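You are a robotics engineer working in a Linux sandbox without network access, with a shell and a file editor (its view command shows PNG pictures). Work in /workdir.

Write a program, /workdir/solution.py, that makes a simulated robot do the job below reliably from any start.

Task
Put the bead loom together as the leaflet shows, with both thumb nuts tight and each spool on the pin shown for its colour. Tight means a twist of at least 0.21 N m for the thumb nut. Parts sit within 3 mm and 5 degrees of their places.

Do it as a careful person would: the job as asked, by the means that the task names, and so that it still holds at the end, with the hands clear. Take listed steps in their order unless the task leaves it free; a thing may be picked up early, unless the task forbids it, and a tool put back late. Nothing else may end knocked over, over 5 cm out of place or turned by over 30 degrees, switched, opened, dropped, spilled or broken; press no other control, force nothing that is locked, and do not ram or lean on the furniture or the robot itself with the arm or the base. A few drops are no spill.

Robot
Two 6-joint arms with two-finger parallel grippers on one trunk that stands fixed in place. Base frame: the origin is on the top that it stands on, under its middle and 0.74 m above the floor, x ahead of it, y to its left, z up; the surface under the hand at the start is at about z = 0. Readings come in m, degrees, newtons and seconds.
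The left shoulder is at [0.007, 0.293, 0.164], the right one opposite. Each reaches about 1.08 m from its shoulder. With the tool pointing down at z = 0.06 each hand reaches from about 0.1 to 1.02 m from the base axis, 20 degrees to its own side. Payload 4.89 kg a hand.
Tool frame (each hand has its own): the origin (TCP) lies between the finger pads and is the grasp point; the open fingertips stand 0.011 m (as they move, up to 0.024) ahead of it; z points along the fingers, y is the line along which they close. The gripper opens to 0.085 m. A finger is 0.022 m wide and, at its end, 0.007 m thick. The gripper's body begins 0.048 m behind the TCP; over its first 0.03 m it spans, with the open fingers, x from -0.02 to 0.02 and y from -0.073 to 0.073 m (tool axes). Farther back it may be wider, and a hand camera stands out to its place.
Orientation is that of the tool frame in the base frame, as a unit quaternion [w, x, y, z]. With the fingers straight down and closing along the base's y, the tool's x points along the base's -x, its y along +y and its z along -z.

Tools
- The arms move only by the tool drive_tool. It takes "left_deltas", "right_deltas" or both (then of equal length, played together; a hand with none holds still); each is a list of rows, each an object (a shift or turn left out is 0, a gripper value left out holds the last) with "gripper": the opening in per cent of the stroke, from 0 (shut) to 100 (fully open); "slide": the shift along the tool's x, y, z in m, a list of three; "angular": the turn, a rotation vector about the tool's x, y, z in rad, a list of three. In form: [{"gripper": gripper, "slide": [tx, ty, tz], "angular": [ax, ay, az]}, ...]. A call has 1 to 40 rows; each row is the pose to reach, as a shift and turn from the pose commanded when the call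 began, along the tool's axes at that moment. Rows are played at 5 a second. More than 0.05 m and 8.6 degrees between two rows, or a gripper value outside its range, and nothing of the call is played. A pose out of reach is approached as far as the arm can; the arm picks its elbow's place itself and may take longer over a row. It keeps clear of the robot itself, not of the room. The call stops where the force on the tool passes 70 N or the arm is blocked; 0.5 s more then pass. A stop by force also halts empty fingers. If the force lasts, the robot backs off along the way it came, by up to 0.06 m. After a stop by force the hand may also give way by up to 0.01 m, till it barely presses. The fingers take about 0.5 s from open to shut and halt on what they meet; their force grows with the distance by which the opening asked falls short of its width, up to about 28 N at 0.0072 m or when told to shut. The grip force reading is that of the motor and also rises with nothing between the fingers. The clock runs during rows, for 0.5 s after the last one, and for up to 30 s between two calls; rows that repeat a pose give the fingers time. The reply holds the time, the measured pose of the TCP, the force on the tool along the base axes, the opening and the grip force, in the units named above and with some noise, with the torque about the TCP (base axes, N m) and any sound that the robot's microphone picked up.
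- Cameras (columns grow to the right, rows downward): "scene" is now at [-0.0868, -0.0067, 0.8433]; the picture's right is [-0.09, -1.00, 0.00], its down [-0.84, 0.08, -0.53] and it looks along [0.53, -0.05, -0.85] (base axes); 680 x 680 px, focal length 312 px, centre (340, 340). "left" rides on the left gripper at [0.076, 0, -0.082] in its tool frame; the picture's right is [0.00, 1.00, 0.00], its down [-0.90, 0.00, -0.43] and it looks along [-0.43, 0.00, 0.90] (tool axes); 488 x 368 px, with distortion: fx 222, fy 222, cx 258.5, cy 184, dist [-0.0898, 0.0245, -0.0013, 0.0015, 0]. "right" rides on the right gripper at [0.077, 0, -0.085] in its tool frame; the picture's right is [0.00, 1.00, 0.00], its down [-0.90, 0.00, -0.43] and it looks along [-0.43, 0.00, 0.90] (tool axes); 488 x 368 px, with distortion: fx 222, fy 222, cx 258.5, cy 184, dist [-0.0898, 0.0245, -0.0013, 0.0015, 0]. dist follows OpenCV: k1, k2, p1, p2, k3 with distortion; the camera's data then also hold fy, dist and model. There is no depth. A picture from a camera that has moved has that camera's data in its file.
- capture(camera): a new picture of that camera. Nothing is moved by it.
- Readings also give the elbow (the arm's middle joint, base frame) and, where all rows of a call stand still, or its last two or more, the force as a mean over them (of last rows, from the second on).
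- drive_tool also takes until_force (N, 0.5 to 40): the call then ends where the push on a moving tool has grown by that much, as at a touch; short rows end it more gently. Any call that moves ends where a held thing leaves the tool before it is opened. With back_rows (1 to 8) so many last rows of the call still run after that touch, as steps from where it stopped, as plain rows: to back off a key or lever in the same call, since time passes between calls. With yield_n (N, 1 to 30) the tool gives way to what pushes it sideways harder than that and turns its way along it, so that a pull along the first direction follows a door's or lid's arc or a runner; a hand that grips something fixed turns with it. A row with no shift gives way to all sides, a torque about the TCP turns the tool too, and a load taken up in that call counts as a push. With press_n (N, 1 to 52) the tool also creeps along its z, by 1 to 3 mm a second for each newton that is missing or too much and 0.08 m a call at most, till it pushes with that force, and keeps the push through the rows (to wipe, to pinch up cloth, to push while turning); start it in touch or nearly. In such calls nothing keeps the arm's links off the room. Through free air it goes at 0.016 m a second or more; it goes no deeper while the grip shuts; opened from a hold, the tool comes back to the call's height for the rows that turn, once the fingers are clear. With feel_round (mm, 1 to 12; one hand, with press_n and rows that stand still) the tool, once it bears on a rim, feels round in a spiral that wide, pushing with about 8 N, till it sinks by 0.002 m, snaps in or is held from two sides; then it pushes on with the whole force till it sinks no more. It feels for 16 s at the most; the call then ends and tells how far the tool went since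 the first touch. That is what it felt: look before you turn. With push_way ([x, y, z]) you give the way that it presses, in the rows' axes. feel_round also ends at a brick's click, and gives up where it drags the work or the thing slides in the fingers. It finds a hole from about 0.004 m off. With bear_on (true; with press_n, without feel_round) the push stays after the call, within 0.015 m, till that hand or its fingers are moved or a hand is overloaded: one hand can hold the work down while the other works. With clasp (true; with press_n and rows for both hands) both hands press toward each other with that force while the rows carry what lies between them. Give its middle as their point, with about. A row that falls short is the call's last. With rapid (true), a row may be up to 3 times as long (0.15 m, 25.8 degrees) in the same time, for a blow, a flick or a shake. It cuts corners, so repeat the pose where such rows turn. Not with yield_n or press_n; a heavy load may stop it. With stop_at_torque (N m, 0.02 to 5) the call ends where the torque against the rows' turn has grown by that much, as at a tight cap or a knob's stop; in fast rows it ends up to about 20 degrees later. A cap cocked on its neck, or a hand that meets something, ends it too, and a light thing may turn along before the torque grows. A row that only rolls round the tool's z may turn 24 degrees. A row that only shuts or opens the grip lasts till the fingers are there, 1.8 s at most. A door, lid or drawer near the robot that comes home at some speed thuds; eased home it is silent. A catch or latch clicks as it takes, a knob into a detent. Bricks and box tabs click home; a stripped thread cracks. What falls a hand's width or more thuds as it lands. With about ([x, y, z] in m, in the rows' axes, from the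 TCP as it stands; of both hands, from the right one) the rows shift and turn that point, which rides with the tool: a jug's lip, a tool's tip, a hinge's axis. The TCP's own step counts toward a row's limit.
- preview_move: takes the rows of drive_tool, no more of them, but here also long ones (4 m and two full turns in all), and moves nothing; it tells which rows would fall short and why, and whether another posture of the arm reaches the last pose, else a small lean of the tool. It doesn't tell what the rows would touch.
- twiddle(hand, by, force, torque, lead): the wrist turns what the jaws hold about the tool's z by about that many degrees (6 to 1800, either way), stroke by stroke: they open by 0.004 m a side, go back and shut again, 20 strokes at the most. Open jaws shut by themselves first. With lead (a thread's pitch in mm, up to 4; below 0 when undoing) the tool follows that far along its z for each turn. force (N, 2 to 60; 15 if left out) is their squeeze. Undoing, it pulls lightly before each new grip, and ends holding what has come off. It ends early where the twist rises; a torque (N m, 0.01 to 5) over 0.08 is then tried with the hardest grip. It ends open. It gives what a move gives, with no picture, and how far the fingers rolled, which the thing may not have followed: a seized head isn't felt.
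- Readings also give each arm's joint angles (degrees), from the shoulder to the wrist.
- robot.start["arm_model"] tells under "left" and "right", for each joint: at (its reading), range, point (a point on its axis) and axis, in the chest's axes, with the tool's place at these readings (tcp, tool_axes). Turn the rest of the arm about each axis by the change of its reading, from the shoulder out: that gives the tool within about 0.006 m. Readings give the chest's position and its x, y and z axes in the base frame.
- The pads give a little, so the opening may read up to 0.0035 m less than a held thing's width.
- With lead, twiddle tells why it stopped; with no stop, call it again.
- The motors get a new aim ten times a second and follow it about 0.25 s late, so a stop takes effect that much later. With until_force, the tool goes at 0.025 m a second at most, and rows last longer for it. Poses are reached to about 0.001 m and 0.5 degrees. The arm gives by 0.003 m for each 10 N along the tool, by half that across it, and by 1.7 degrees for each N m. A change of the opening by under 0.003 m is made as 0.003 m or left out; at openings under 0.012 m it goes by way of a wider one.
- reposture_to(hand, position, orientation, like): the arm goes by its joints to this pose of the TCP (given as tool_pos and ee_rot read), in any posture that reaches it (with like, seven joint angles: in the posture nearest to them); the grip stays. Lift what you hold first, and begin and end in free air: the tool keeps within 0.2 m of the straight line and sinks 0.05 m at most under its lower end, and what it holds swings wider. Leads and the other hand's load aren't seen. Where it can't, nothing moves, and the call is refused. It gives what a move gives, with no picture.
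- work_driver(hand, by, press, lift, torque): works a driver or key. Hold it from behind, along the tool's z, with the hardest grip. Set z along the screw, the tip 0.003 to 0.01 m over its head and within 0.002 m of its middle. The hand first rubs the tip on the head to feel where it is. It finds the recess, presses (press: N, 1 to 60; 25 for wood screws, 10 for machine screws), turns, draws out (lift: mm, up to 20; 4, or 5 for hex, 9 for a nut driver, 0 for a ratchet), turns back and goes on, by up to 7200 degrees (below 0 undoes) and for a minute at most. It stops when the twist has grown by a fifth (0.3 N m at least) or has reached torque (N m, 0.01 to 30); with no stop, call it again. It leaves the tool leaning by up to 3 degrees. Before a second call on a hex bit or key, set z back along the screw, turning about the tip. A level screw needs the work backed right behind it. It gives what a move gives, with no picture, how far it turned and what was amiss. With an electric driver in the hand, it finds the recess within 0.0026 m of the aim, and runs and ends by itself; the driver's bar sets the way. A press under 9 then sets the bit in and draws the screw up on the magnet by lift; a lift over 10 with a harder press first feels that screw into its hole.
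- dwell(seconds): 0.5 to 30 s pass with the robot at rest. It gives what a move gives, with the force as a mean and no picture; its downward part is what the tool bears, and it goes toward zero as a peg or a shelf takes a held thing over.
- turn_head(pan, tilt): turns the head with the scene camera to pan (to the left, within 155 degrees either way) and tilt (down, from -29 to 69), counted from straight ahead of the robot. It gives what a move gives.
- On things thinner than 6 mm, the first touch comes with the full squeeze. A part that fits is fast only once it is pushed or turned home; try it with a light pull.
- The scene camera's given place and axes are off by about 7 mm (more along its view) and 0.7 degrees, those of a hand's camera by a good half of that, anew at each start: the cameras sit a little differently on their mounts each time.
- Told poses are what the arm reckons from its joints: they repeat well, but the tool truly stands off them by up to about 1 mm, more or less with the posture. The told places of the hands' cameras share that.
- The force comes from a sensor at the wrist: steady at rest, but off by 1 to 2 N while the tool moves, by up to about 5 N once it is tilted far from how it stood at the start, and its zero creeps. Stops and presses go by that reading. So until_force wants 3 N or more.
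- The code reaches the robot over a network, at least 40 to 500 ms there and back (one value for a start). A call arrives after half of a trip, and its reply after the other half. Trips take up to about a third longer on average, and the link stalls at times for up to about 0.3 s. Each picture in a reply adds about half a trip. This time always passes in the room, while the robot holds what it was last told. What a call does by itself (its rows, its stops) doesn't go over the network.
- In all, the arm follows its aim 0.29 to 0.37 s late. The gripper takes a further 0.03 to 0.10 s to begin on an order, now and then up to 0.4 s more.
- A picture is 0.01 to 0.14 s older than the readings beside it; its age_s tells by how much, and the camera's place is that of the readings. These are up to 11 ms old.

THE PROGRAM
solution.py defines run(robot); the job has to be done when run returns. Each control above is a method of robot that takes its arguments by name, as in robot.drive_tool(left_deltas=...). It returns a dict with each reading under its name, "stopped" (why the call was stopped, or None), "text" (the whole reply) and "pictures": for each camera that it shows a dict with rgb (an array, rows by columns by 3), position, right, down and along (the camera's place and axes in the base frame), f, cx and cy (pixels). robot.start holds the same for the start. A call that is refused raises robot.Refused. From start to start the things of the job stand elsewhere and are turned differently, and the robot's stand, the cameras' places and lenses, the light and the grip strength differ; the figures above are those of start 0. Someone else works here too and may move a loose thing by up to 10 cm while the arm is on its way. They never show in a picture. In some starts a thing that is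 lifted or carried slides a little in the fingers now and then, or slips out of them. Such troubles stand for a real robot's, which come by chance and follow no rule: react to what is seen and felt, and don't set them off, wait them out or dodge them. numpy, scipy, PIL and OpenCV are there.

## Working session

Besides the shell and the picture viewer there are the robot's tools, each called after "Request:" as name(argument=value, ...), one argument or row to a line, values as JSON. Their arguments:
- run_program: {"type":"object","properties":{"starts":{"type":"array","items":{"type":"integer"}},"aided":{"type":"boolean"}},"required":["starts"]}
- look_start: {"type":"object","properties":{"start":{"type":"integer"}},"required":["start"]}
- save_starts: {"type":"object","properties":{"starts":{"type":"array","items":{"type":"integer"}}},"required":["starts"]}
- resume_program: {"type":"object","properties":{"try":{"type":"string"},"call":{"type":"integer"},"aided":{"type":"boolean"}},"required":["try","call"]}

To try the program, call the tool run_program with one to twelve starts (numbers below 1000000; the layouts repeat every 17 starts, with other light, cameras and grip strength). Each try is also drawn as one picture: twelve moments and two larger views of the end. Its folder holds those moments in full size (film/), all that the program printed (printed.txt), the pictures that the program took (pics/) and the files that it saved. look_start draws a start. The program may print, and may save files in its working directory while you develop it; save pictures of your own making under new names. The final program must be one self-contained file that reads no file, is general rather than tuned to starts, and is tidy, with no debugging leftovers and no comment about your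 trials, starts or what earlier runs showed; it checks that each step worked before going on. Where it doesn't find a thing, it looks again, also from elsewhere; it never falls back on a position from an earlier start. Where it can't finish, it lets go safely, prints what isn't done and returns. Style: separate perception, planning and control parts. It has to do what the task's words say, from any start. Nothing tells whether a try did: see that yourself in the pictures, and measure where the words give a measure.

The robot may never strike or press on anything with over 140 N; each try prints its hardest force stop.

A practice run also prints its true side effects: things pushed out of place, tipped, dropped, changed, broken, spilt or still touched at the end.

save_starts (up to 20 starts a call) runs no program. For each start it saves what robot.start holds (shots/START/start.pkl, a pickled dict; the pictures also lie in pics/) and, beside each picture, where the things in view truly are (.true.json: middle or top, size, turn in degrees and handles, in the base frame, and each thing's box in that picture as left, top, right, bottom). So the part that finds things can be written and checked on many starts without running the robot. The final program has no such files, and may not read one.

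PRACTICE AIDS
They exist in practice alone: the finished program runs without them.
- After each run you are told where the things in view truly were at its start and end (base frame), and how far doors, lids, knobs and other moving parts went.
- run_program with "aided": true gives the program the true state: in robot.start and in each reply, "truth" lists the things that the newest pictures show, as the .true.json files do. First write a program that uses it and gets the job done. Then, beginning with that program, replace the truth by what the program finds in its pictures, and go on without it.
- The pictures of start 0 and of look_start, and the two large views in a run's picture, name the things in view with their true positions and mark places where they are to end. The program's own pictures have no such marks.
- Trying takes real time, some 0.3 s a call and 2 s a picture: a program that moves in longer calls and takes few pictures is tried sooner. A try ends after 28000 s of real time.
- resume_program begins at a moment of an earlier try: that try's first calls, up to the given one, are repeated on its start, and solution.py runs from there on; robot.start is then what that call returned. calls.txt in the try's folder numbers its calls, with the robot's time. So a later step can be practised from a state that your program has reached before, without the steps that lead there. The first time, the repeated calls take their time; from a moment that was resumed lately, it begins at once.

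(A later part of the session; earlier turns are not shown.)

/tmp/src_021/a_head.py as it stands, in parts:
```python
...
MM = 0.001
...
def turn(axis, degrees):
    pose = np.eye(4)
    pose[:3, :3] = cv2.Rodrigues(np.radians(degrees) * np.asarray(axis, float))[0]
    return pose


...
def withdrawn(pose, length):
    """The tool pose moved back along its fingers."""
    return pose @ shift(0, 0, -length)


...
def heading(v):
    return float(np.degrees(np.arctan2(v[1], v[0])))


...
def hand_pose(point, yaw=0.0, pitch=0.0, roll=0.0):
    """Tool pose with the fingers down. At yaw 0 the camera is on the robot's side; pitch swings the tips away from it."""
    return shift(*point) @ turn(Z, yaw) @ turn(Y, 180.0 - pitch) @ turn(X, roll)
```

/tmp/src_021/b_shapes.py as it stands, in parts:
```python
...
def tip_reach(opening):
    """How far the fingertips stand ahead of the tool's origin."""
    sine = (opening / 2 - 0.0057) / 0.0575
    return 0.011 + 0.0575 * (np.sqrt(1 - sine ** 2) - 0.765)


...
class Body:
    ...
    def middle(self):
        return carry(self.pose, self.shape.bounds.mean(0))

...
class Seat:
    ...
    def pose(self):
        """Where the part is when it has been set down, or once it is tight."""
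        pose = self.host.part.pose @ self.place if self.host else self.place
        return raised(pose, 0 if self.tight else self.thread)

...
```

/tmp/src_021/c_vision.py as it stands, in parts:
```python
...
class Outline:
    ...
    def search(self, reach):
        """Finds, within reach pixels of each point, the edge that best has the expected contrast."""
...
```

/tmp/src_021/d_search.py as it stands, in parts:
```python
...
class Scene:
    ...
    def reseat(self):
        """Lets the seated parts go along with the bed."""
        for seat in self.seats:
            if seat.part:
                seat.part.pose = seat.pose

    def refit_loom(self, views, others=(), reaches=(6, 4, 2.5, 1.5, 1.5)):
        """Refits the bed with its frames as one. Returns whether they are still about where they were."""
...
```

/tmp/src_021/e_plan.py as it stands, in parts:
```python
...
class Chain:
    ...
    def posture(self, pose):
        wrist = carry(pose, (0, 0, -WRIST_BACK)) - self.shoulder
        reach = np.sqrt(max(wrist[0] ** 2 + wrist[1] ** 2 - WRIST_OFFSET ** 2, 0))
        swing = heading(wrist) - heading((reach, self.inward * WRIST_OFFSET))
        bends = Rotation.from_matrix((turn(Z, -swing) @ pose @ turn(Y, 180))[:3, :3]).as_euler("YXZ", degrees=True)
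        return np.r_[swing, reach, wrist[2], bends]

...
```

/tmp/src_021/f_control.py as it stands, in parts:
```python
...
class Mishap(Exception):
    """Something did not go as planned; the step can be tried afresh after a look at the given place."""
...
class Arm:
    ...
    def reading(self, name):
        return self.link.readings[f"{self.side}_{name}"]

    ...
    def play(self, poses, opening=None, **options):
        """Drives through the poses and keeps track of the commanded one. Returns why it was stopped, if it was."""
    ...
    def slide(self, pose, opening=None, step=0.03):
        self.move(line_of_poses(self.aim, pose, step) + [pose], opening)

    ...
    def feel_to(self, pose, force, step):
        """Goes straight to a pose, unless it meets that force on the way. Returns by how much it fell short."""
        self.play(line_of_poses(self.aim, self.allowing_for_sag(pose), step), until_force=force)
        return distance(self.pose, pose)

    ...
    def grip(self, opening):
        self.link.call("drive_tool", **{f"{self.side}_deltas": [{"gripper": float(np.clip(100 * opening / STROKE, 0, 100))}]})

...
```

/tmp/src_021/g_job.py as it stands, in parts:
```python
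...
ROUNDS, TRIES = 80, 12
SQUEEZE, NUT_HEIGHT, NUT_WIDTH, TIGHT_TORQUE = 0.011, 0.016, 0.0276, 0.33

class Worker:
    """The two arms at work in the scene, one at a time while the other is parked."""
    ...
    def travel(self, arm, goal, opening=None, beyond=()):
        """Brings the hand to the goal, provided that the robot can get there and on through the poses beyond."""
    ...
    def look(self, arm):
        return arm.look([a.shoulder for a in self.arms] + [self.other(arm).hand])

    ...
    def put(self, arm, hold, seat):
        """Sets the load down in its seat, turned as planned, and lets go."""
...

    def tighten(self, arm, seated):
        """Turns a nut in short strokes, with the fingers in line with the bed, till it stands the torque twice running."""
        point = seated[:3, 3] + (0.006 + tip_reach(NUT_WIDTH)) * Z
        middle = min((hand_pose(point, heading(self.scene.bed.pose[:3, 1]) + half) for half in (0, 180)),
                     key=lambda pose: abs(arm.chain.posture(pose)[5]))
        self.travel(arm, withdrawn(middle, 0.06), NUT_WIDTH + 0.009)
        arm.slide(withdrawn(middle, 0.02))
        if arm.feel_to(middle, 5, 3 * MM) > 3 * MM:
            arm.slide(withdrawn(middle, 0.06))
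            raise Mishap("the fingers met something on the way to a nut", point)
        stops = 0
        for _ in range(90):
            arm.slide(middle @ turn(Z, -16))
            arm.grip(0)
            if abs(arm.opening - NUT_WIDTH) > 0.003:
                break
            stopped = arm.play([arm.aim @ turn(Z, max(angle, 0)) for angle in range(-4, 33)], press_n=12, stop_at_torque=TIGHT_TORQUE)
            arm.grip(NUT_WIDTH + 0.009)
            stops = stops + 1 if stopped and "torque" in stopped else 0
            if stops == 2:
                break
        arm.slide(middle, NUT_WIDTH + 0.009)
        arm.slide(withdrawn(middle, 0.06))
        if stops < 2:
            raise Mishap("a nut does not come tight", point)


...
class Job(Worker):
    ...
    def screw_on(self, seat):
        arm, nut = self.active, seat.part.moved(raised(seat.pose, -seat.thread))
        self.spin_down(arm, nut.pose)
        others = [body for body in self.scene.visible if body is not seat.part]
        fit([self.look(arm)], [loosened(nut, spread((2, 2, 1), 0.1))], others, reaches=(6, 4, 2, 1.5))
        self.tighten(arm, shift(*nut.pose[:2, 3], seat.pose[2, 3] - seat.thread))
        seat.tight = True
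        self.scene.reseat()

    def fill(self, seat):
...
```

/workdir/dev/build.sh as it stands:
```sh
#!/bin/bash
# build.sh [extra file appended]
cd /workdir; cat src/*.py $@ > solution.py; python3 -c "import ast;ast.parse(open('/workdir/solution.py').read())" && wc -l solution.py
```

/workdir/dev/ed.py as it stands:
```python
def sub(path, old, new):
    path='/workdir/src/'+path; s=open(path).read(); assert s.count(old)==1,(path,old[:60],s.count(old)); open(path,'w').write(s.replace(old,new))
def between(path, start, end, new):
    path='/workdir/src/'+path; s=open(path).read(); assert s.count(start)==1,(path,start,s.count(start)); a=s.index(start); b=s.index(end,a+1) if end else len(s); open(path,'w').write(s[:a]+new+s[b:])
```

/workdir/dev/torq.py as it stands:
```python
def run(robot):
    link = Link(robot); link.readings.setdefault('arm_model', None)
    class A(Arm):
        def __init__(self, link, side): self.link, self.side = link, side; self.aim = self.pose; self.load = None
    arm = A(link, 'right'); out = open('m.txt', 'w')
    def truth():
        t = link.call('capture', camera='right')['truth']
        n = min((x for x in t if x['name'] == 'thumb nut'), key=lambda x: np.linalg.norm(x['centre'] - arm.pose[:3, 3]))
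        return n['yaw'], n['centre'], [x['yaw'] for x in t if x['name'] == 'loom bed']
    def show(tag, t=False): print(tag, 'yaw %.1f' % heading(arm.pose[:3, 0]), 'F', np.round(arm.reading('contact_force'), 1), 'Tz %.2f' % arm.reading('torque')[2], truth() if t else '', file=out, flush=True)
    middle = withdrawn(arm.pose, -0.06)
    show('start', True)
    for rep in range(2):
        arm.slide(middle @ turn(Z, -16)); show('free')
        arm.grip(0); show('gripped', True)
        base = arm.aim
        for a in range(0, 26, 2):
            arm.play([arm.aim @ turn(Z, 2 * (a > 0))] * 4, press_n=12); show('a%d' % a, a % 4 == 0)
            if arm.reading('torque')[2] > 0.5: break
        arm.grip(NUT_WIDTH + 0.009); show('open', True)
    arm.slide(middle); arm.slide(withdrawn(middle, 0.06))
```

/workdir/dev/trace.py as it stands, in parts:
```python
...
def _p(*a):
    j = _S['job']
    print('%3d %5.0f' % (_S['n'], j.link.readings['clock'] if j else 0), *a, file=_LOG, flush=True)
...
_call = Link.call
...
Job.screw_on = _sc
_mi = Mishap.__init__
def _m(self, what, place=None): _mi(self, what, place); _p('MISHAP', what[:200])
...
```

Request:
resume_program(
  try="021_start92",
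  call=257,
  aided=true,
)

```text
start 92: the program ran to its end; ended at 682 s after 53 calls; force stops 0; side effects: none; picture: runs/022_start92/film.png
truly, at the start (base frame, m): loom bed middle [0.232, -0.035, 0.024], turned -87.0 degrees; end frame middle [0.285, 0.222, 0.044], turned 0.0 degrees; warp roller middle [0.285, 0.314, 0.021], turned -90.0 degrees; spring comb middle [0.285, 0.38, 0.025], turned -90.0 degrees; thread spool middle [0.18, 0.324, 0.027], turned 76.0 degrees; end frame middle [0.286, -0.292, 0.044], turned 0.0 degrees; warp roller middle [0.322, -0.425, 0.02], turned 94.0 degrees; spring comb middle [0.286, -0.45, 0.025], turned -90.0 degrees; thread spool middle [0.196, -0.359, 0.027], turned -113.0 degrees; bead dish middle [0.18, -0.422, 0.019], turned -90.0 degrees; thumb nut middle [0.15, 0.256, 0.017], turned 135.0 degrees; thumb nut middle [0.188, -0.287, 0.017], turned -178.0 degrees; leaflet middle [0.481, -0.022, 0.133], turned -90.0 degrees; parts board middle [0.246, -0.36, 0.009], turned -90.0 degrees
truly, at the end (base frame, m): loom bed middle [0.236, -0.034, 0.024], turned -87.0 degrees; end frame middle [0.231, 0.081, 0.053], turned 92.0 degrees; warp roller middle [0.285, 0.314, 0.021], turned -90.0 degrees; spring comb middle [0.285, 0.38, 0.025], turned -90.0 degrees; thread spool middle [0.18, 0.324, 0.027], turned 76.0 degrees; end frame middle [0.241, -0.148, 0.053], turned -87.0 degrees; warp roller middle [0.323, -0.426, 0.02], turned 94.0 degrees; spring comb middle [0.287, -0.45, 0.025], turned -90.0 degrees; thread spool middle [0.197, -0.359, 0.027], turned -113.0 degrees; bead dish middle [0.181, -0.422, 0.019], turned -90.0 degrees; thumb nut middle [0.232, 0.051, 0.036], turned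 -8.0 degrees; thumb nut middle [0.239, -0.119, 0.036], turned 51.0 degrees; leaflet middle [0.481, -0.022, 0.133], turned -90.0 degrees; parts board middle [0.247, -0.36, 0.009], turned -90.0 degrees; parts board middle [0.245, 0.29, 0.009], turned -90.0 degrees
```

```bash
cd /workdir; cat runs/022_start92/m.txt | sed 's/  */ /g'
```

```text
start yaw -177.1 F [-0.2 0.7 -0.2] Tz -0.04 (55.0, [0.24, -0.119, 0.036], [-87.0])
free yaw -161.4 F [-0.2 0.2 0.7] Tz -0.02 
gripped yaw -161.4 F [-0.7 -0.4 2. ] Tz -0.17 (55.0, [0.24, -0.119, 0.036], [-87.0])
a0 yaw -161.4 F [-2.5 -1.3 12. ] Tz -0.01 (55.0, [0.24, -0.119, 0.036], [-87.0])
a2 yaw -163.2 F [-2.9 -1.5 12. ] Tz -0.03 
a4 yaw -165.3 F [-2.1 -1. 11.2] Tz 0.01 (55.0, [0.24, -0.119, 0.036], [-87.0])
a6 yaw -167.1 F [-2.3 -1.9 11.5] Tz 0.05 
a8 yaw -169.0 F [-2. -1.4 11.8] Tz 0.13 (55.0, [0.24, -0.119, 0.036], [-87.0])
a10 yaw -170.8 F [-2. -1.6 11.4] Tz 0.21 
a12 yaw -173.0 F [-0.1 0.5 11. ] Tz 0.32 (54.0, [0.24, -0.119, 0.036], [-87.0])
a14 yaw -174.7 F [-1.2 0.1 14.7] Tz 0.27 
a16 yaw -176.8 F [-0.9 0.5 11.5] Tz 0.15 (53.0, [0.24, -0.119, 0.036], [-87.0])
a18 yaw -178.9 F [-0.4 0.3 11. ] Tz 0.20 
a20 yaw 179.2 F [-0.1 0.7 11.3] Tz 0.14 (53.0, [0.24, -0.119, 0.036], [-87.0])
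a22 yaw 177.1 F [-0.3 0.2 11.5] Tz 0.13 
a24 yaw 175.0 F [ 0.1 0.8 11.3] Tz 0.16 (52.0, [0.24, -0.119, 0.036], [-87.0])
open yaw 174.8 F [-0.1 1. 0.1] Tz 0.00 (52.0, [0.24, -0.119, 0.036], [-87.0])
free yaw -161.4 F [-0.1 0.2 0.2] Tz -0.01 
gripped yaw -161.4 F [-0.3 -0.1 1.5] Tz -0.12 (52.0, [0.24, -0.119, 0.036], [-87.0])
a0 yaw -161.4 F [-3. -2. 12.7] Tz -0.10 (53.0, [0.24, -0.119, 0.036], [-87.0])
a2 yaw -163.3 F [-2.4 -2.3 13. ] Tz 0.04 
a4 yaw -165.3 F [-1.6 -1.1 10.6] Tz 0.03 (52.0, [0.24, -0.119, 0.036], [-87.0])
a6 yaw -167.4 F [-1.9 -1.1 10.6] Tz -0.11 
a8 yaw -169.4 F [ 1.6 -1.9 10.9] Tz 0.02 (52.0, [0.24, -0.119, 0.036], [-87.0])
a10 yaw -171.3 F [ 0.5 -3.5 15.2] Tz 0.06 
a12 yaw -172.9 F [ 0.8 -2.7 12.6] Tz 0.14 (52.0, [0.24, -0.119, 0.036], [-87.0])
a14 yaw -175.0 F [-0.5 -3.1 11.1] Tz 0.46 
a16 yaw -176.8 F [-0.8 -0.3 11.8] Tz 0.34 (52.0, [0.24, -0.119, 0.036], [-87.0])
a18 yaw -178.7 F [-0.5 0.3 11.3] Tz 0.36 
a20 yaw 179.2 F [-1.8 -2. 12.2] Tz 0.26 (51.0, [0.24, -0.119, 0.036], [-87.0])
a22 yaw 177.1 F [-0.2 0.2 12.4] Tz 0.21 
a24 yaw 175.0 F [ 2.3 -1.4 10.9] Tz 0.24 (51.0, [0.24, -0.119, 0.036], [-87.0])
open yaw 175.0 F [-0.5 0.5 0. ] Tz -0.02 (51.0, [0.239, -0.119, 0.036], [-87.0])
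```

```bash
cd /workdir; python3 - <<'E'
s=open('/workdir/dev/torq.py').read()
s=s[:s.index("    show('start', True)")]+'''    def stroke(sign, step, n):
        arm.slide(middle @ turn(Z, -16 * sign)); free = arm.reading('torque')[2]
        arm.grip(0); line = ['%+d pre %.2f op %.1f y%d |' % (sign, arm.reading('torque')[2] - free, arm.opening * 1000, truth()[0])]
        for a in range(n):
            arm.play([arm.aim @ turn(Z, sign * step)] * 4, press_n=12)
            line.append('%.2f' % (arm.reading('torque')[2] - free) + (':%d' % truth()[0] if a % 2 or step > 3 else ''))
        arm.grip(NUT_WIDTH + 0.009); print(*line, 'end', truth(), file=out, flush=True)
    for _ in range(3): stroke(-1, 4, 8)
    for _ in range(4): stroke(1, 2, 16)
    arm.slide(middle); arm.slide(withdrawn(middle, 0.06))
'''
open('/workdir/dev/torq.py','w').write(s)
E
dev/build.sh dev/torq.py
```

```text
2276 solution.py
```

Request:
resume_program(
  try="021_start92",
  call=257,
  aided=true,
)

```text
start 92: the program ran to its end; ended at 843 s after 181 calls; force stops 0; side effects: none; picture: runs/023_start92/film.png
truly, at the start (base frame, m): loom bed middle [0.232, -0.035, 0.024], turned -87.0 degrees; end frame middle [0.285, 0.222, 0.044], turned 0.0 degrees; warp roller middle [0.285, 0.314, 0.021], turned -90.0 degrees; spring comb middle [0.285, 0.38, 0.025], turned -90.0 degrees; thread spool middle [0.18, 0.324, 0.027], turned 76.0 degrees; end frame middle [0.286, -0.292, 0.044], turned 0.0 degrees; warp roller middle [0.322, -0.425, 0.02], turned 94.0 degrees; spring comb middle [0.286, -0.45, 0.025], turned -90.0 degrees; thread spool middle [0.196, -0.359, 0.027], turned -113.0 degrees; bead dish middle [0.18, -0.422, 0.019], turned -90.0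 degrees; thumb nut middle [0.15, 0.256, 0.017], turned 135.0 degrees; thumb nut middle [0.188, -0.287, 0.017], turned -178.0 degrees; leaflet middle [0.481, -0.022, 0.133], turned -90.0 degrees; parts board middle [0.246, -0.36, 0.009], turned -90.0 degrees
truly, at the end (base frame, m): loom bed middle [0.234, -0.033, 0.024], turned -88.0 degrees; end frame middle [0.23, 0.082, 0.053], turned 92.0 degrees; warp roller middle [0.285, 0.314, 0.021], turned -90.0 degrees; spring comb middle [0.285, 0.38, 0.025], turned -90.0 degrees; thread spool middle [0.18, 0.324, 0.027], turned 76.0 degrees; end frame middle [0.239, -0.148, 0.053], turned -88.0 degrees; warp roller middle [0.323, -0.426, 0.02], turned 94.0 degrees; spring comb middle [0.287, -0.45, 0.025], turned -90.0 degrees; thread spool middle [0.197, -0.359, 0.027], turned -113.0 degrees; bead dish middle [0.181, -0.422, 0.019], turned -90.0 degrees; thumb nut middle [0.231, 0.052, 0.036], turned -8.0 degrees; thumb nut middle [0.238, -0.118, 0.036], turned 52.0 degrees; leaflet middle [0.481, -0.022, 0.133], turned -90.0 degrees; parts board middle [0.247, -0.36, 0.009], turned -90.0 degrees; parts board middle [0.245, 0.29, 0.009], turned -90.0 degrees
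```

```bash
cd /workdir; cat runs/023_start92/m.txt | sed 's/  */ /g'
```

```text
-1 pre -0.04 op 27.6 y55 | -0.11:56 -0.12:56 -0.07:57 -0.05:57 -0.07:57 -0.06:57 -0.08:58 -0.23:62 end (62.0, [0.24, -0.119, 0.036], [-87.0])
-1 pre -0.08 op 26.8 y62 | -0.17:65 -0.11:69 -0.09:73 -0.05:77 -0.04:81 -0.06:85 -0.04:89 -0.02:93 end (93.0, [0.24, -0.119, 0.036], [-87.0])
-1 pre -0.02 op 27.2 y93 | -0.05:97 -0.03:101 -0.02:105 0.00:109 0.01:113 -0.02:117 -0.02:121 -0.01:125 end (125.0, [0.24, -0.119, 0.036], [-87.0])
+1 pre 0.00 op 26.8 y125 | 0.01 0.02:121 0.02 0.00:116 -0.04 -0.03:112 0.00 0.03:108 -0.02 0.00:104 0.01 0.02:100 0.02 0.00:96 0.02 0.03:92 end (92.0, [0.239, -0.118, 0.036], [-87.0])
+1 pre 0.02 op 27.2 y92 | 0.00 0.03:89 0.04 0.00:85 0.06 0.05:81 0.05 0.07:77 0.11 0.06:74 0.11 0.07:70 0.12 0.13:66 0.09 0.11:63 end (63.0, [0.239, -0.119, 0.036], [-87.0])
+1 pre 0.03 op 26.8 y63 | 0.15 0.19:62 0.10 0.22:59 0.29 0.24:56 0.22 0.22:54 0.16 0.18:54 0.11 0.24:54 0.35 0.33:53 0.23 0.19:53 end (53.0, [0.239, -0.119, 0.036], [-87.0])
+1 pre -0.05 op 27.6 y53 | -0.02 0.04:53 0.02 0.10:53 0.07 0.17:53 0.28 0.35:53 0.26 0.28:52 0.27 0.39:52 0.19 0.27:52 0.15 0.04:52 end (52.0, [0.238, -0.118, 0.036], [-88.0])
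```

```bash
cd /workdir; python3 - <<'E'
s=open('/workdir/dev/torq.py').read()
s=s[:s.index("    def stroke(")]+'''    def slow(press, n=10, step=3):
        arm.slide(middle @ turn(Z, -16)); free = arm.reading('torque')[2]
        arm.grip(0); line = ['press %d pre %.2f op %.1f y%d |' % (press, arm.reading('torque')[2] - free, arm.opening * 1000, truth()[0])]
        for a in range(n):
            arm.play([arm.aim @ turn(Z, step * k / 3) for k in (1, 2, 3)], **(dict(press_n=press) if press else {}))
            line.append('%.2f' % (arm.reading('torque')[2] - free) + (':%d' % truth()[0] if a % 2 else ''))
        z = arm.pose[2, 3] - middle[2, 3]
        arm.grip(NUT_WIDTH + 0.009); print(*line, 'dz %.1f end' % (z * 1000), truth(), file=out, flush=True)
    for p in (7, 5, 3, 0, 5): slow(p)
    arm.slide(middle); arm.slide(withdrawn(middle, 0.06))
'''
open('/workdir/dev/torq.py','w').write(s)
E
dev/build.sh dev/torq.py
```

```text
2276 solution.py
```

Request:
resume_program(
  try="021_start92",
  call=257,
  aided=true,
)

```text
start 92: the program ran to its end; ended at 736 s after 102 calls; force stops 0; side effects: none; picture: runs/024_start92/film.png
truly, at the start (base frame, m): loom bed middle [0.232, -0.035, 0.024], turned -87.0 degrees; end frame middle [0.285, 0.222, 0.044], turned 0.0 degrees; warp roller middle [0.285, 0.314, 0.021], turned -90.0 degrees; spring comb middle [0.285, 0.38, 0.025], turned -90.0 degrees; thread spool middle [0.18, 0.324, 0.027], turned 76.0 degrees; end frame middle [0.286, -0.292, 0.044], turned 0.0 degrees; warp roller middle [0.322, -0.425, 0.02], turned 94.0 degrees; spring comb middle [0.286, -0.45, 0.025], turned -90.0 degrees; thread spool middle [0.196, -0.359, 0.027], turned -113.0 degrees; bead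 dish middle [0.18, -0.422, 0.019], turned -90.0 degrees; thumb nut middle [0.15, 0.256, 0.017], turned 135.0 degrees; thumb nut middle [0.188, -0.287, 0.017], turned -178.0 degrees; leaflet middle [0.481, -0.022, 0.133], turned -90.0 degrees; parts board middle [0.246, -0.36, 0.009], turned -90.0 degrees
truly, at the end (base frame, m): loom bed middle [0.248, -0.034, 0.024], turned -97.0 degrees; end frame middle [0.262, 0.08, 0.053], turned 83.0 degrees; warp roller middle [0.285, 0.314, 0.021], turned -90.0 degrees; spring comb middle [0.285, 0.38, 0.025], turned -90.0 degrees; thread spool middle [0.18, 0.324, 0.027], turned 76.0 degrees; end frame middle [0.235, -0.148, 0.053], turned -97.0 degrees; warp roller middle [0.323, -0.426, 0.02], turned 94.0 degrees; spring comb middle [0.287, -0.45, 0.025], turned -90.0 degrees; thread spool middle [0.197, -0.359, 0.027], turned -113.0 degrees; bead dish middle [0.181, -0.422, 0.019], turned -90.0 degrees; thumb nut middle [0.259, 0.05, 0.036], turned -17.0 degrees; thumb nut middle [0.238, -0.118, 0.036], turned 34.0 degrees; leaflet middle [0.481, -0.022, 0.133], turned -90.0 degrees; parts board middle [0.247, -0.36, 0.009], turned -90.0 degrees; parts board middle [0.245, 0.29, 0.009], turned -90.0 degrees
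```

```bash
cd /workdir; cat runs/024_start92/m.txt | sed 's/  */ /g'; for r in runs/021_*; do echo -n "${r##*start}: "; grep -B2 -e "stop_at_torque" -e "## tighten" $r/trace.txt | python3 -c "
import sys,re
y0=None
for l in sys.stdin:
    if '## tighten' in l: print(' |',end='')
    m=re.search(r',([-\d.]+) y([-\d.]+) ',l)
    if not m or 'play' not in l: continue
    if 'stop_at' in l: print(' %.0f%s/%.0f'%((y0-float(m.group(2)))%360,'*' if 'stopped' in l else '',float(m.group(1))),end='')
    else: y0=float(m.group(2))
print()"; done
```

```text
press 7 pre 0.06 op 27.6 y55 | 0.09 0.08:55 0.15 0.33:54 0.36 0.25:53 0.32 0.22:52 0.17 0.20:52 dz -1.7 end (52.0, [0.239, -0.119, 0.036], [-87.0])
press 5 pre 0.11 op 28.0 y52 | 0.20 0.13:52 0.15 0.24:51 0.36 0.34:49 0.35 0.29:48 0.32 0.28:47 dz -4.1 end (47.0, [0.238, -0.119, 0.036], [-89.0])
press 3 pre -0.03 op 28.0 y47 | 0.26 0.21:47 0.16 0.13:47 0.14 0.17:46 0.24 0.19:43 0.16 0.29:39 dz -1.7 end (39.0, [0.237, -0.118, 0.036], [-96.0])
press 0 pre -0.03 op 27.6 y39 | 0.30 0.35:38 0.34 0.18:38 0.27 0.18:38 0.13 0.25:38 0.29 0.37:36 dz -0.1 end (36.0, [0.238, -0.119, 0.036], [-97.0])
press 5 pre 0.13 op 27.2 y36 | 0.41 0.38:35 0.36 0.33:35 0.28 0.23:34 0.23 0.18:34 0.24 0.36:34 dz -1.3 end (34.0, [0.238, -0.118, 0.036], [-97.0])
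100:  | 19*/58 2*/59 | 18*/58 15*/56
85:  | 17*/58 13*/56 | 21*/56 30*/55
86:  | 19*/58 1*/58 | 22*/57 5*/58
87:  | 12*/58 12*/57 | 15*/58 6*/58
88:  | 25*/56 2*/57 | 21*/57 2*/58
89:  | 15*/57 16*/56 | 19*/57 20*/56
90:  | 32/55 5*/53 7*/57 | 32/54 4*/54 6*/57
92:  | 32/55 12*/52 15*/56 | 31/55 32/52 10*/53 11*/56
94:  | 32/56 11*/54 13*/56 | 32/56 0*/54 0*/58
96:  | 26*/57 1*/58 | 10*/58 11*/57
97:  | 12*/58 10*/57 | 12*/58 1*/58
98:  | 32/56 3*/54 6*/58 | 11*/58 8*/57
```

```bash
cd /workdir; python3 - <<'E'
exec(open('/workdir/dev/ed.py').read())
between('g_job.py','    def tighten(self','''

# =====''','''    def wring(self, arm, middle):
        """One stroke on a nut, while bearing down so that the bed stays put. Returns the greatest steady twist."""
        arm.slide(middle @ turn(Z, -STROKE_ANGLE / 2))
        idle, level = arm.reading("torque")[2], arm.pose[2, 3]
        arm.grip(0)
        twists, turned = [0.0], 0
        while abs(arm.opening - NUT_WIDTH) < 0.003 and turned < STROKE_ANGLE and twists[-1] < 2 * LEAST_TWIST:
            step = min(3 if twists[-1] > 0.07 else 6, STROKE_ANGLE - turned)
            stopped = arm.play([arm.aim @ turn(Z, step * share) for share in (1 / 3, 2 / 3, 1)], press_n=9)
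            if stopped or arm.pose[2, 3] < level - 0.0045:
                break
            twists.append(arm.reading("torque")[2] - idle)
            turned += step
        arm.grip(NUT_WIDTH + 0.009)
        arm.aim = arm.pose
        return max(twists) if turned else None

    def tighten(self, arm, seated):
        """Turns a nut in short strokes, with the fingers in line with the bed, till it has stood the twist in two grips.

        The margin asked for shrinks if the fingers keep slipping on the nut.
        """
        point = seated[:3, 3] + (0.006 + tip_reach(NUT_WIDTH)) * Z
        middle = min((hand_pose(point, heading(self.scene.bed.pose[:3, 1]) + half) for half in (0, 180)),
                     key=lambda pose: abs(arm.chain.posture(pose)[5]))
        self.travel(arm, withdrawn(middle, 0.06), NUT_WIDTH + 0.009)
        arm.slide(withdrawn(middle, 0.02))
        if arm.feel_to(middle, 5, 3 * MM) > 3 * MM:
            arm.slide(withdrawn(middle, 0.06))
            raise Mishap("the fingers met something on the way to a nut", point)
        twists, tight = [0.0], False
        for _ in range(90):
            twists.append(self.wring(arm, middle))
            if twists[-1] is None:
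                break
            stiff = sum(twist > 0.15 for twist in twists)
            tight = sorted(twists)[-2] > LEAST_TWIST + max(0.12 - 0.01 * stiff, 0.03)
            if tight or stiff > 14:
                break
        arm.slide(middle)
        arm.slide(withdrawn(middle, 0.06))
        if not tight:
            raise Mishap("a nut does not come tight", point)
''')
sub('g_job.py','SQUEEZE, NUT_HEIGHT, NUT_WIDTH, TIGHT_TORQUE = 0.011, 0.016, 0.0276, 0.33','SQUEEZE, NUT_HEIGHT, NUT_WIDTH, STROKE_ANGLE, LEAST_TWIST = 0.011, 0.016, 0.0276, 33, 0.21')
sub('g_job.py','''        seat.tight = True
        self.scene.reseat()
''','''        seat.tight = True
        self.scene.refit_loom([self.look(arm)])
''')
s=open('/workdir/dev/trace.py').read()
s=s.replace("_mi = Mishap.__init__","""_wr = Worker.wring
def _w(self, arm, middle):
    r = _wr(self, arm, middle); t = self.link.robot.start.get('truth') and _call(self.link, 'capture', camera=arm.side)['truth']; _S['n'] += bool(t); y = ''
    if t:
        _S['looks'].append(dict(n=_S['n'], truth=t, scene=None))
        n = min((x for x in t if x['name'] == 'thumb nut'), key=lambda x: np.linalg.norm(x['centre'] - arm.pose[:3, 3])); b = [x['yaw'] for x in t if x['name'] == 'loom bed']
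        y = 'nut %d bed %s' % (n['yaw'], b)
    _p('   WRING', r and round(r, 2), y); return r
Worker.wring = _w
_mi = Mishap.__init__""")
open('/workdir/dev/trace.py','w').write(s)
E
cat > dev/opt.py <<'E'
_MODES = [(('frame', 'nut'), [])]
E
sed -n '/def wring/,/def tighten/p' src/g_job.py | head -3; dev/build.sh && python3 dev/names.py; dev/build.sh dev/trace.py dev/opt.py
```

```text
    def wring(self, arm, middle):
        """One stroke on a nut, while bearing down so that the bed stays put. Returns the greatest steady twist."""
        arm.slide(middle @ turn(Z, -STROKE_ANGLE / 2))
2271 solution.py
unused ['run']
unused methods []
2418 solution.py
```

Request:
run_program(
  starts=[97,96,86,87,89,100],
  aided=true,
)

```text
start 97: the program ran to its end; ended at 614 s after 303 calls; force stops 0; side effects: none; picture: runs/025_start97/film.png
truly, at the start (base frame, m): loom bed middle [0.255, -0.024, 0.024], turned 103.0 degrees; end frame middle [0.301, 0.216, 0.044], turned 176.0 degrees; warp roller middle [0.335, 0.314, 0.021], turned -90.0 degrees; spring comb middle [0.335, 0.38, 0.025], turned -90.0 degrees; thread spool middle [0.209, 0.216, 0.027], turned 157.0 degrees; end frame middle [0.335, -0.292, 0.044], turned 0.0 degrees; warp roller middle [0.335, -0.384, 0.021], turned -90.0 degrees; spring comb middle [0.335, -0.45, 0.025], turned -90.0 degrees; thumb nut middle [0.243, 0.348, 0.017], turned -124.0 degrees; thumb nut middle [0.205, -0.232, 0.013], turned -34.0 degrees; leaflet middle [0.526, -0.054, 0.133], turned -90.0 degrees; parts board middle [0.295, -0.36, 0.009], turned -90.0 degrees
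truly, at the end (base frame, m): loom bed middle [0.255, -0.02, 0.024], turned 101.0 degrees; end frame middle [0.234, 0.094, 0.053], turned 101.0 degrees; warp roller middle [0.335, 0.314, 0.021], turned -90.0 degrees; spring comb middle [0.335, 0.38, 0.025], turned -90.0 degrees; thread spool middle [0.209, 0.216, 0.027], turned 157.0 degrees; end frame middle [0.277, -0.132, 0.053], turned -80.0 degrees; warp roller middle [0.335, -0.384, 0.021], turned -90.0 degrees; spring comb middle [0.335, -0.45, 0.025], turned -90.0 degrees; thread spool middle [0.236, -0.35, 0.027], turned 70.0 degrees; bead dish middle [0.205, -0.422, 0.019], turned -3.0 degrees; thumb nut middle [0.24, 0.064, 0.036], turned 169.0 degrees; thumb nut middle [0.271, -0.103, 0.036], turned 112.0 degrees; parts board middle [0.295, -0.36, 0.009], turned -90.0 degrees; parts board middle [0.295, 0.29, 0.009], turned -90.0 degrees; leaflet middle [0.526, -0.054, 0.133], turned -90.0 degrees
Not done: left roller, right roller, left comb, right comb, red spool, blue spool, bead dish

start 96: the program ran to its end; ended at 564 s after 303 calls; force stops 0; side effects: none; picture: runs/025_start96/film.png
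truly, at the start (base frame, m): loom bed middle [0.237, -0.039, 0.024], turned -94.0 degrees; end frame middle [0.341, 0.237, 0.044], turned -65.0 degrees; warp roller middle [0.194, 0.356, 0.02], turned 55.0 degrees; spring comb middle [0.335, 0.38, 0.025], turned -90.0 degrees; thread spool middle [0.347, 0.124, 0.018], turned 129.0 degrees; end frame middle [0.335, -0.292, 0.044], turned 0.0 degrees; warp roller middle [0.335, -0.384, 0.021], turned -90.0 degrees; spring comb middle [0.335, -0.45, 0.025], turned -90.0 degrees; thumb nut middle [0.195, 0.213, 0.017], turned -156.0 degrees; thumb nut middle [0.223, -0.275, 0.017], turned 90.0 degrees; leaflet middle [0.524, -0.067, 0.133], turned -88.0 degrees
truly, at the end (base frame, m): loom bed middle [0.241, -0.037, 0.024], turned -95.0 degrees; end frame middle [0.251, 0.078, 0.053], turned 86.0 degrees; spring comb middle [0.335, 0.38, 0.025], turned -90.0 degrees; thread spool middle [0.347, 0.124, 0.018], turned 129.0 degrees; end frame middle [0.232, -0.151, 0.053], turned -95.0 degrees; warp roller middle [0.335, -0.384, 0.021], turned -90.0 degrees; spring comb middle [0.335, -0.45, 0.025], turned -90.0 degrees; thread spool middle [0.215, -0.318, 0.027], turned -156.0 degrees; bead dish middle [0.229, -0.422, 0.019], turned -90.0 degrees; thumb nut middle [0.248, 0.048, 0.036], turned -117.0 degrees; thumb nut middle [0.234, -0.121, 0.036], turned 85.0 degrees; parts board middle [0.295, -0.36, 0.009], turned -90.0 degrees; parts board middle [0.295, 0.29, 0.009], turned -90.0 degrees; leaflet middle [0.524, -0.067, 0.133], turned -88.0 degrees; club t-shirt middle [0.241, 0.739, 0.04], its own corners (two of the hem, then the upper outer ends) [[0.23, 0.775, 0.006], [0.216, 0.751, 0.006], [0.26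, 0.667, 0.005], [0.176, 0.842, 0.005]], the middle of its top edge [0.269, 0.796, 0.008], 19% lying open
Not done: left roller, right roller, left comb, right comb, red spool, blue spool, bead dish

start 86: the program ran to its end; ended at 603 s after 287 calls; force stops 0; side effects: none; picture: runs/025_start86/film.png
truly, at the start (base frame, m): loom bed middle [0.222, -0.025, 0.024], turned -82.0 degrees; end frame middle [0.335, 0.222, 0.044], turned 0.0 degrees; warp roller middle [0.335, 0.314, 0.021], turned -90.0 degrees; spring comb middle [0.335, 0.38, 0.025], turned -90.0 degrees; thread spool middle [0.243, 0.338, 0.027], turned -112.0 degrees; end frame middle [0.335, -0.292, 0.044], turned 0.0 degrees; warp roller middle [0.335, -0.384, 0.021], turned -90.0 degrees; spring comb middle [0.335, -0.45, 0.025], turned -90.0 degrees; thread spool middle [0.25, -0.321, 0.027], turned -50.0 degrees; bead dish middle [0.229, -0.422, 0.019], turned -90.0 degrees; thumb nut middle [0.251, 0.201, 0.017], turned 166.0 degrees; thumb nut middle [0.202, -0.264, 0.017], turned 121.0 degrees; leaflet middle [0.525, -0.035, 0.133], turned -90.0 degrees; parts board middle [0.295, -0.36, 0.009], turned -90.0 degrees; leaflet middle [0.519, -0.365, 0.813], turned -90.0 degrees
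truly, at the end (base frame, m): loom bed middle [0.227, -0.027, 0.024], turned -85.0 degrees; end frame middle [0.217, 0.087, 0.053], turned 94.0 degrees; warp roller middle [0.335, 0.314, 0.021], turned -90.0 degrees; spring comb middle [0.335, 0.38, 0.025], turned -90.0 degrees; thread spool middle [0.243, 0.338, 0.027], turned -112.0 degrees; end frame middle [0.236, -0.142, 0.053], turned -85.0 degrees; warp roller middle [0.335, -0.384, 0.021], turned -90.0 degrees; spring comb middle [0.335, -0.45, 0.025], turned -90.0 degrees; thread spool middle [0.25, -0.321, 0.027], turned -50.0 degrees; bead dish middle [0.229, -0.422, 0.019], turned -90.0 degrees; thumb nut middle [0.22, 0.058, 0.036], turned -147.0 degrees; thumb nut middle [0.234, -0.112, 0.036], turned -28.0 degrees; parts board middle [0.295, -0.36, 0.009], turned -90.0 degrees; parts board middle [0.295, 0.29, 0.009], turned -90.0 degrees; leaflet middle [0.525, -0.035, 0.133], turned -90.0 degrees; club t-shirt middle [0.241, 0.739, 0.04], its own corners (two of the hem, then the upper outer ends) [[0.23, 0.775, 0.006], [0.216, 0.751, 0.006], [0.26, 0.667, 0.005], [0.176, 0.842, 0.005]], the middle of its top edge [0.269, 0.796, 0.008], 19% lying open
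Not done: left roller, right roller, left comb, right comb, red spool, blue spool, bead dish

start 87: the program ran to its end; ended at 558 s after 293 calls; force stops 0; side effects: none; picture: runs/025_start87/film.png
truly, at the start (base frame, m): loom bed middle [0.27, 0.01, 0.024], turned -110.0 degrees; end frame middle [0.385, 0.272, 0.044], turned 0.0 degrees; warp roller middle [0.385, 0.364, 0.021], turned -90.0 degrees; spring comb middle [0.385, 0.43, 0.025], turned -90.0 degrees; thread spool middle [0.264, 0.275, 0.027], turned -75.0 degrees; end frame middle [0.385, -0.242, 0.044], turned 0.0 degrees; warp roller middle [0.385, -0.334, 0.021], turned -90.0 degrees; spring comb middle [0.385, -0.4, 0.025], turned -90.0 degrees; thread spool middle [0.261, -0.311, 0.027], turned 119.0 degrees; bead dish middle [0.279, -0.372, 0.019], turned -90.0 degrees; thumb nut middle [0.279, 0.38, 0.017], turned 75.0 degrees; thumb nut middle [0.298, -0.213, 0.017], turned 21.0 degrees; leaflet middle [0.577, 0.009, 0.133], turned -89.0 degrees; parts board middle [0.345, -0.31, 0.009], turned -90.0 degrees; parts board middle [0.345, 0.34, 0.009], turned -90.0 degrees
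truly, at the end (base frame, m): loom bed middle [0.271, 0.006, 0.024], turned -111.0 degrees; end frame middle [0.313, 0.112, 0.053], turned 69.0 degrees; warp roller middle [0.385, 0.364, 0.021], turned -90.0 degrees; spring comb middle [0.385, 0.43, 0.025], turned -90.0 degrees; thread spool middle [0.264, 0.275, 0.027], turned -75.0 degrees; end frame middle [0.229, -0.101, 0.053], turned -111.0 degrees; warp roller middle [0.385, -0.334, 0.021], turned -90.0 degrees; spring comb middle [0.385, -0.4, 0.025], turned -90.0 degrees; thread spool middle [0.261, -0.311, 0.027], turned 119.0 degrees; bead dish middle [0.279, -0.372, 0.019], turned -90.0 degrees; thumb nut middle [0.302, 0.085, 0.036], turned 113.0 degrees; thumb nut middle [0.24, -0.073, 0.036], turned -43.0 degrees; parts board middle [0.345, 0.34, 0.009], turned -90.0 degrees; parts board middle [0.345, -0.31, 0.009], turned -90.0 degrees
Not done: left roller, right roller, left comb, right comb, red spool, blue spool, bead dish

start 89: the program ran to its end; ended at 531 s after 290 calls; force stops 0; side effects: none; picture: runs/025_start89/film.png
truly, at the start (base frame, m): loom bed middle [0.171, 0.065, 0.024], turned 104.0 degrees; end frame middle [0.286, 0.322, 0.044], turned 0.0 degrees; warp roller middle [0.286, 0.414, 0.021], turned -90.0 degrees; spring comb middle [0.286, 0.48, 0.025], turned -90.0 degrees; thread spool middle [0.184, 0.46, 0.027], turned 97.0 degrees; end frame middle [0.285, -0.192, 0.044], turned 0.0 degrees; warp roller middle [0.285, -0.284, 0.021], turned -90.0 degrees; spring comb middle [0.285, -0.35, 0.025], turned -90.0 degrees; thread spool middle [0.16, -0.225, 0.027], turned -72.0 degrees; bead dish middle [0.179, -0.322, 0.019], turned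 -90.0 degrees; thumb nut middle [0.312, 0.198, 0.008], turned 123.0 degrees; thumb nut middle [0.191, -0.16, 0.017], turned -55.0 degrees; leaflet middle [0.47, 0.065, 0.133], turned -90.0 degrees; parts board middle [0.246, 0.39, 0.009], turned -90.0 degrees; parts board middle [0.245, -0.26, 0.009], turned -90.0 degrees
truly, at the end (base frame, m): loom bed middle [0.172, 0.069, 0.024], turned 104.0 degrees; end frame middle [0.145, 0.181, 0.053], turned 103.0 degrees; warp roller middle [0.286, 0.414, 0.021], turned -90.0 degrees; spring comb middle [0.286, 0.48, 0.025], turned -90.0 degrees; thread spool middle [0.184, 0.46, 0.027], turned 97.0 degrees; end frame middle [0.2, -0.042, 0.053], turned -76.0 degrees; warp roller middle [0.285, -0.284, 0.021], turned -90.0 degrees; spring comb middle [0.285, -0.35, 0.025], turned -90.0 degrees; thread spool middle [0.16, -0.225, 0.027], turned -72.0 degrees; bead dish middle [0.179, -0.322, 0.019], turned -90.0 degrees; thumb nut middle [0.151, 0.152, 0.036], turned -72.0 degrees; thumb nut middle [0.192, -0.013, 0.036], turned -23.0 degrees; parts board middle [0.246, 0.39, 0.009], turned -90.0 degrees; parts board middle [0.245, -0.26, 0.009], turned -90.0 degrees; leaflet middle [0.47, 0.065, 0.133], turned -90.0 degrees
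Not done: left roller, right roller, left comb, right comb, red spool, blue spool, bead dish

start 100: the program ran to its end; ended at 601 s after 285 calls; force stops 0; side effects: none; picture: runs/025_start100/film.png
truly, at the start (base frame, m): loom bed middle [0.24, -0.103, 0.024], turned -130.0 degrees; end frame middle [0.335, 0.172, 0.044], turned 0.0 degrees; warp roller middle [0.335, 0.264, 0.021], turned -90.0 degrees; spring comb middle [0.335, 0.33, 0.025], turned -90.0 degrees; thread spool middle [0.247, 0.086, 0.013], turned -6.0 degrees; end frame middle [0.335, -0.342, 0.044], turned 0.0 degrees; warp roller middle [0.335, -0.434, 0.021], turned -90.0 degrees; spring comb middle [0.335, -0.5, 0.025], turned -90.0 degrees; thread spool middle [0.242, -0.387, 0.027], turned -23.0 degrees; bead dish middle [0.229, -0.472, 0.019], turned -90.0 degrees; thumb nut middle [0.227, 0.282, 0.017], turned 75.0 degrees; thumb nut middle [0.202, -0.319, 0.017], turned 58.0 degrees; leaflet middle [0.526, -0.1, 0.133], turned -89.0 degrees; parts board middle [0.295, -0.41, 0.009], turned -90.0 degrees
truly, at the end (base frame, m): loom bed middle [0.244, -0.103, 0.024], turned -133.0 degrees; end frame middle [0.322, -0.018, 0.053], turned 47.0 degrees; warp roller middle [0.335, 0.264, 0.021], turned -90.0 degrees; spring comb middle [0.335, 0.33, 0.025], turned -90.0 degrees; thread spool middle [0.247, 0.086, 0.013], turned -6.0 degrees; end frame middle [0.166, -0.187, 0.053], turned -133.0 degrees; warp roller middle [0.335, -0.434, 0.021], turned -90.0 degrees; spring comb middle [0.335, -0.5, 0.025], turned -90.0 degrees; thread spool middle [0.242, -0.387, 0.027], turned -23.0 degrees; bead dish middle [0.229, -0.472, 0.019], turned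 -90.0 degrees; thumb nut middle [0.301, -0.041, 0.036], turned 17.0 degrees; thumb nut middle [0.186, -0.166, 0.036], turned 148.0 degrees; parts board middle [0.295, -0.41, 0.009], turned -90.0 degrees; parts board middle [0.295, 0.24, 0.009], turned -90.0 degrees; leaflet middle [0.526, -0.1, 0.133], turned -89.0 degrees; club t-shirt middle [0.242, 0.689, 0.04], its own corners (two of the hem, then the upper outer ends) [[0.23, 0.725, 0.006], [0.216, 0.701, 0.006], [0.26, 0.617, 0.005], [0.176, 0.792, 0.005]], the middle of its top edge [0.269, 0.746, 0.008], 19% lying open
Not done: left roller, right roller, left comb, right comb, red spool, blue spool, bead dish
```

```bash
cd /workdir; cat > dev/wr.sh <<'E'
#!/bin/bash
for r in runs/$1_*; do echo -n "${r##*start}: "; grep -e WRING -e "## tighten" -e MISHAP -e CRASH -e SOUND $r/trace.txt | awk '/## tighten/{printf " | "; next} /WRING/{printf "%s(%s%s) ", $4,$6,$8; next} {printf "[%s] ", substr($0,17,50)}'; echo; done
E
chmod +x dev/wr.sh; dev/wr.sh 025
```

```text
100:  | 0.41(22[-130.0]) 0.46(19[-130.0])  | 0.44(154[-132.0]) 0.46(148[-133.0]) 
86:  | 0.45(-141[-83.0]) 0.49(-144[-83.0])  | 0.43(-20[-84.0]) 0.54(-28[-85.0]) 
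87:  | 0.45(121[-110.0]) 0.46(114[-111.0])  | 0.43(-41[-111.0]) 0.5(-43[-111.0]) 
89:  | 0.43(-70[104.0]) 0.44(-71[104.0])  | 0.32(-15[104.0]) 0.41(-23[104.0]) 
96:  | 0.45(-114[-94.0]) 0.36(-116[-94.0]) [ there is no room to grip the nut that way]  | 0.4(89[-94.0]) 0.39(85[-95.0]) 
97:  | 0.42(174[103.0]) 0.48(171[102.0]) [ there is no room to grip the nut that way] [ there is no room to grip the nut that way]  | 0.42(117[101.0]) 0.43(112[101.0]) 
```

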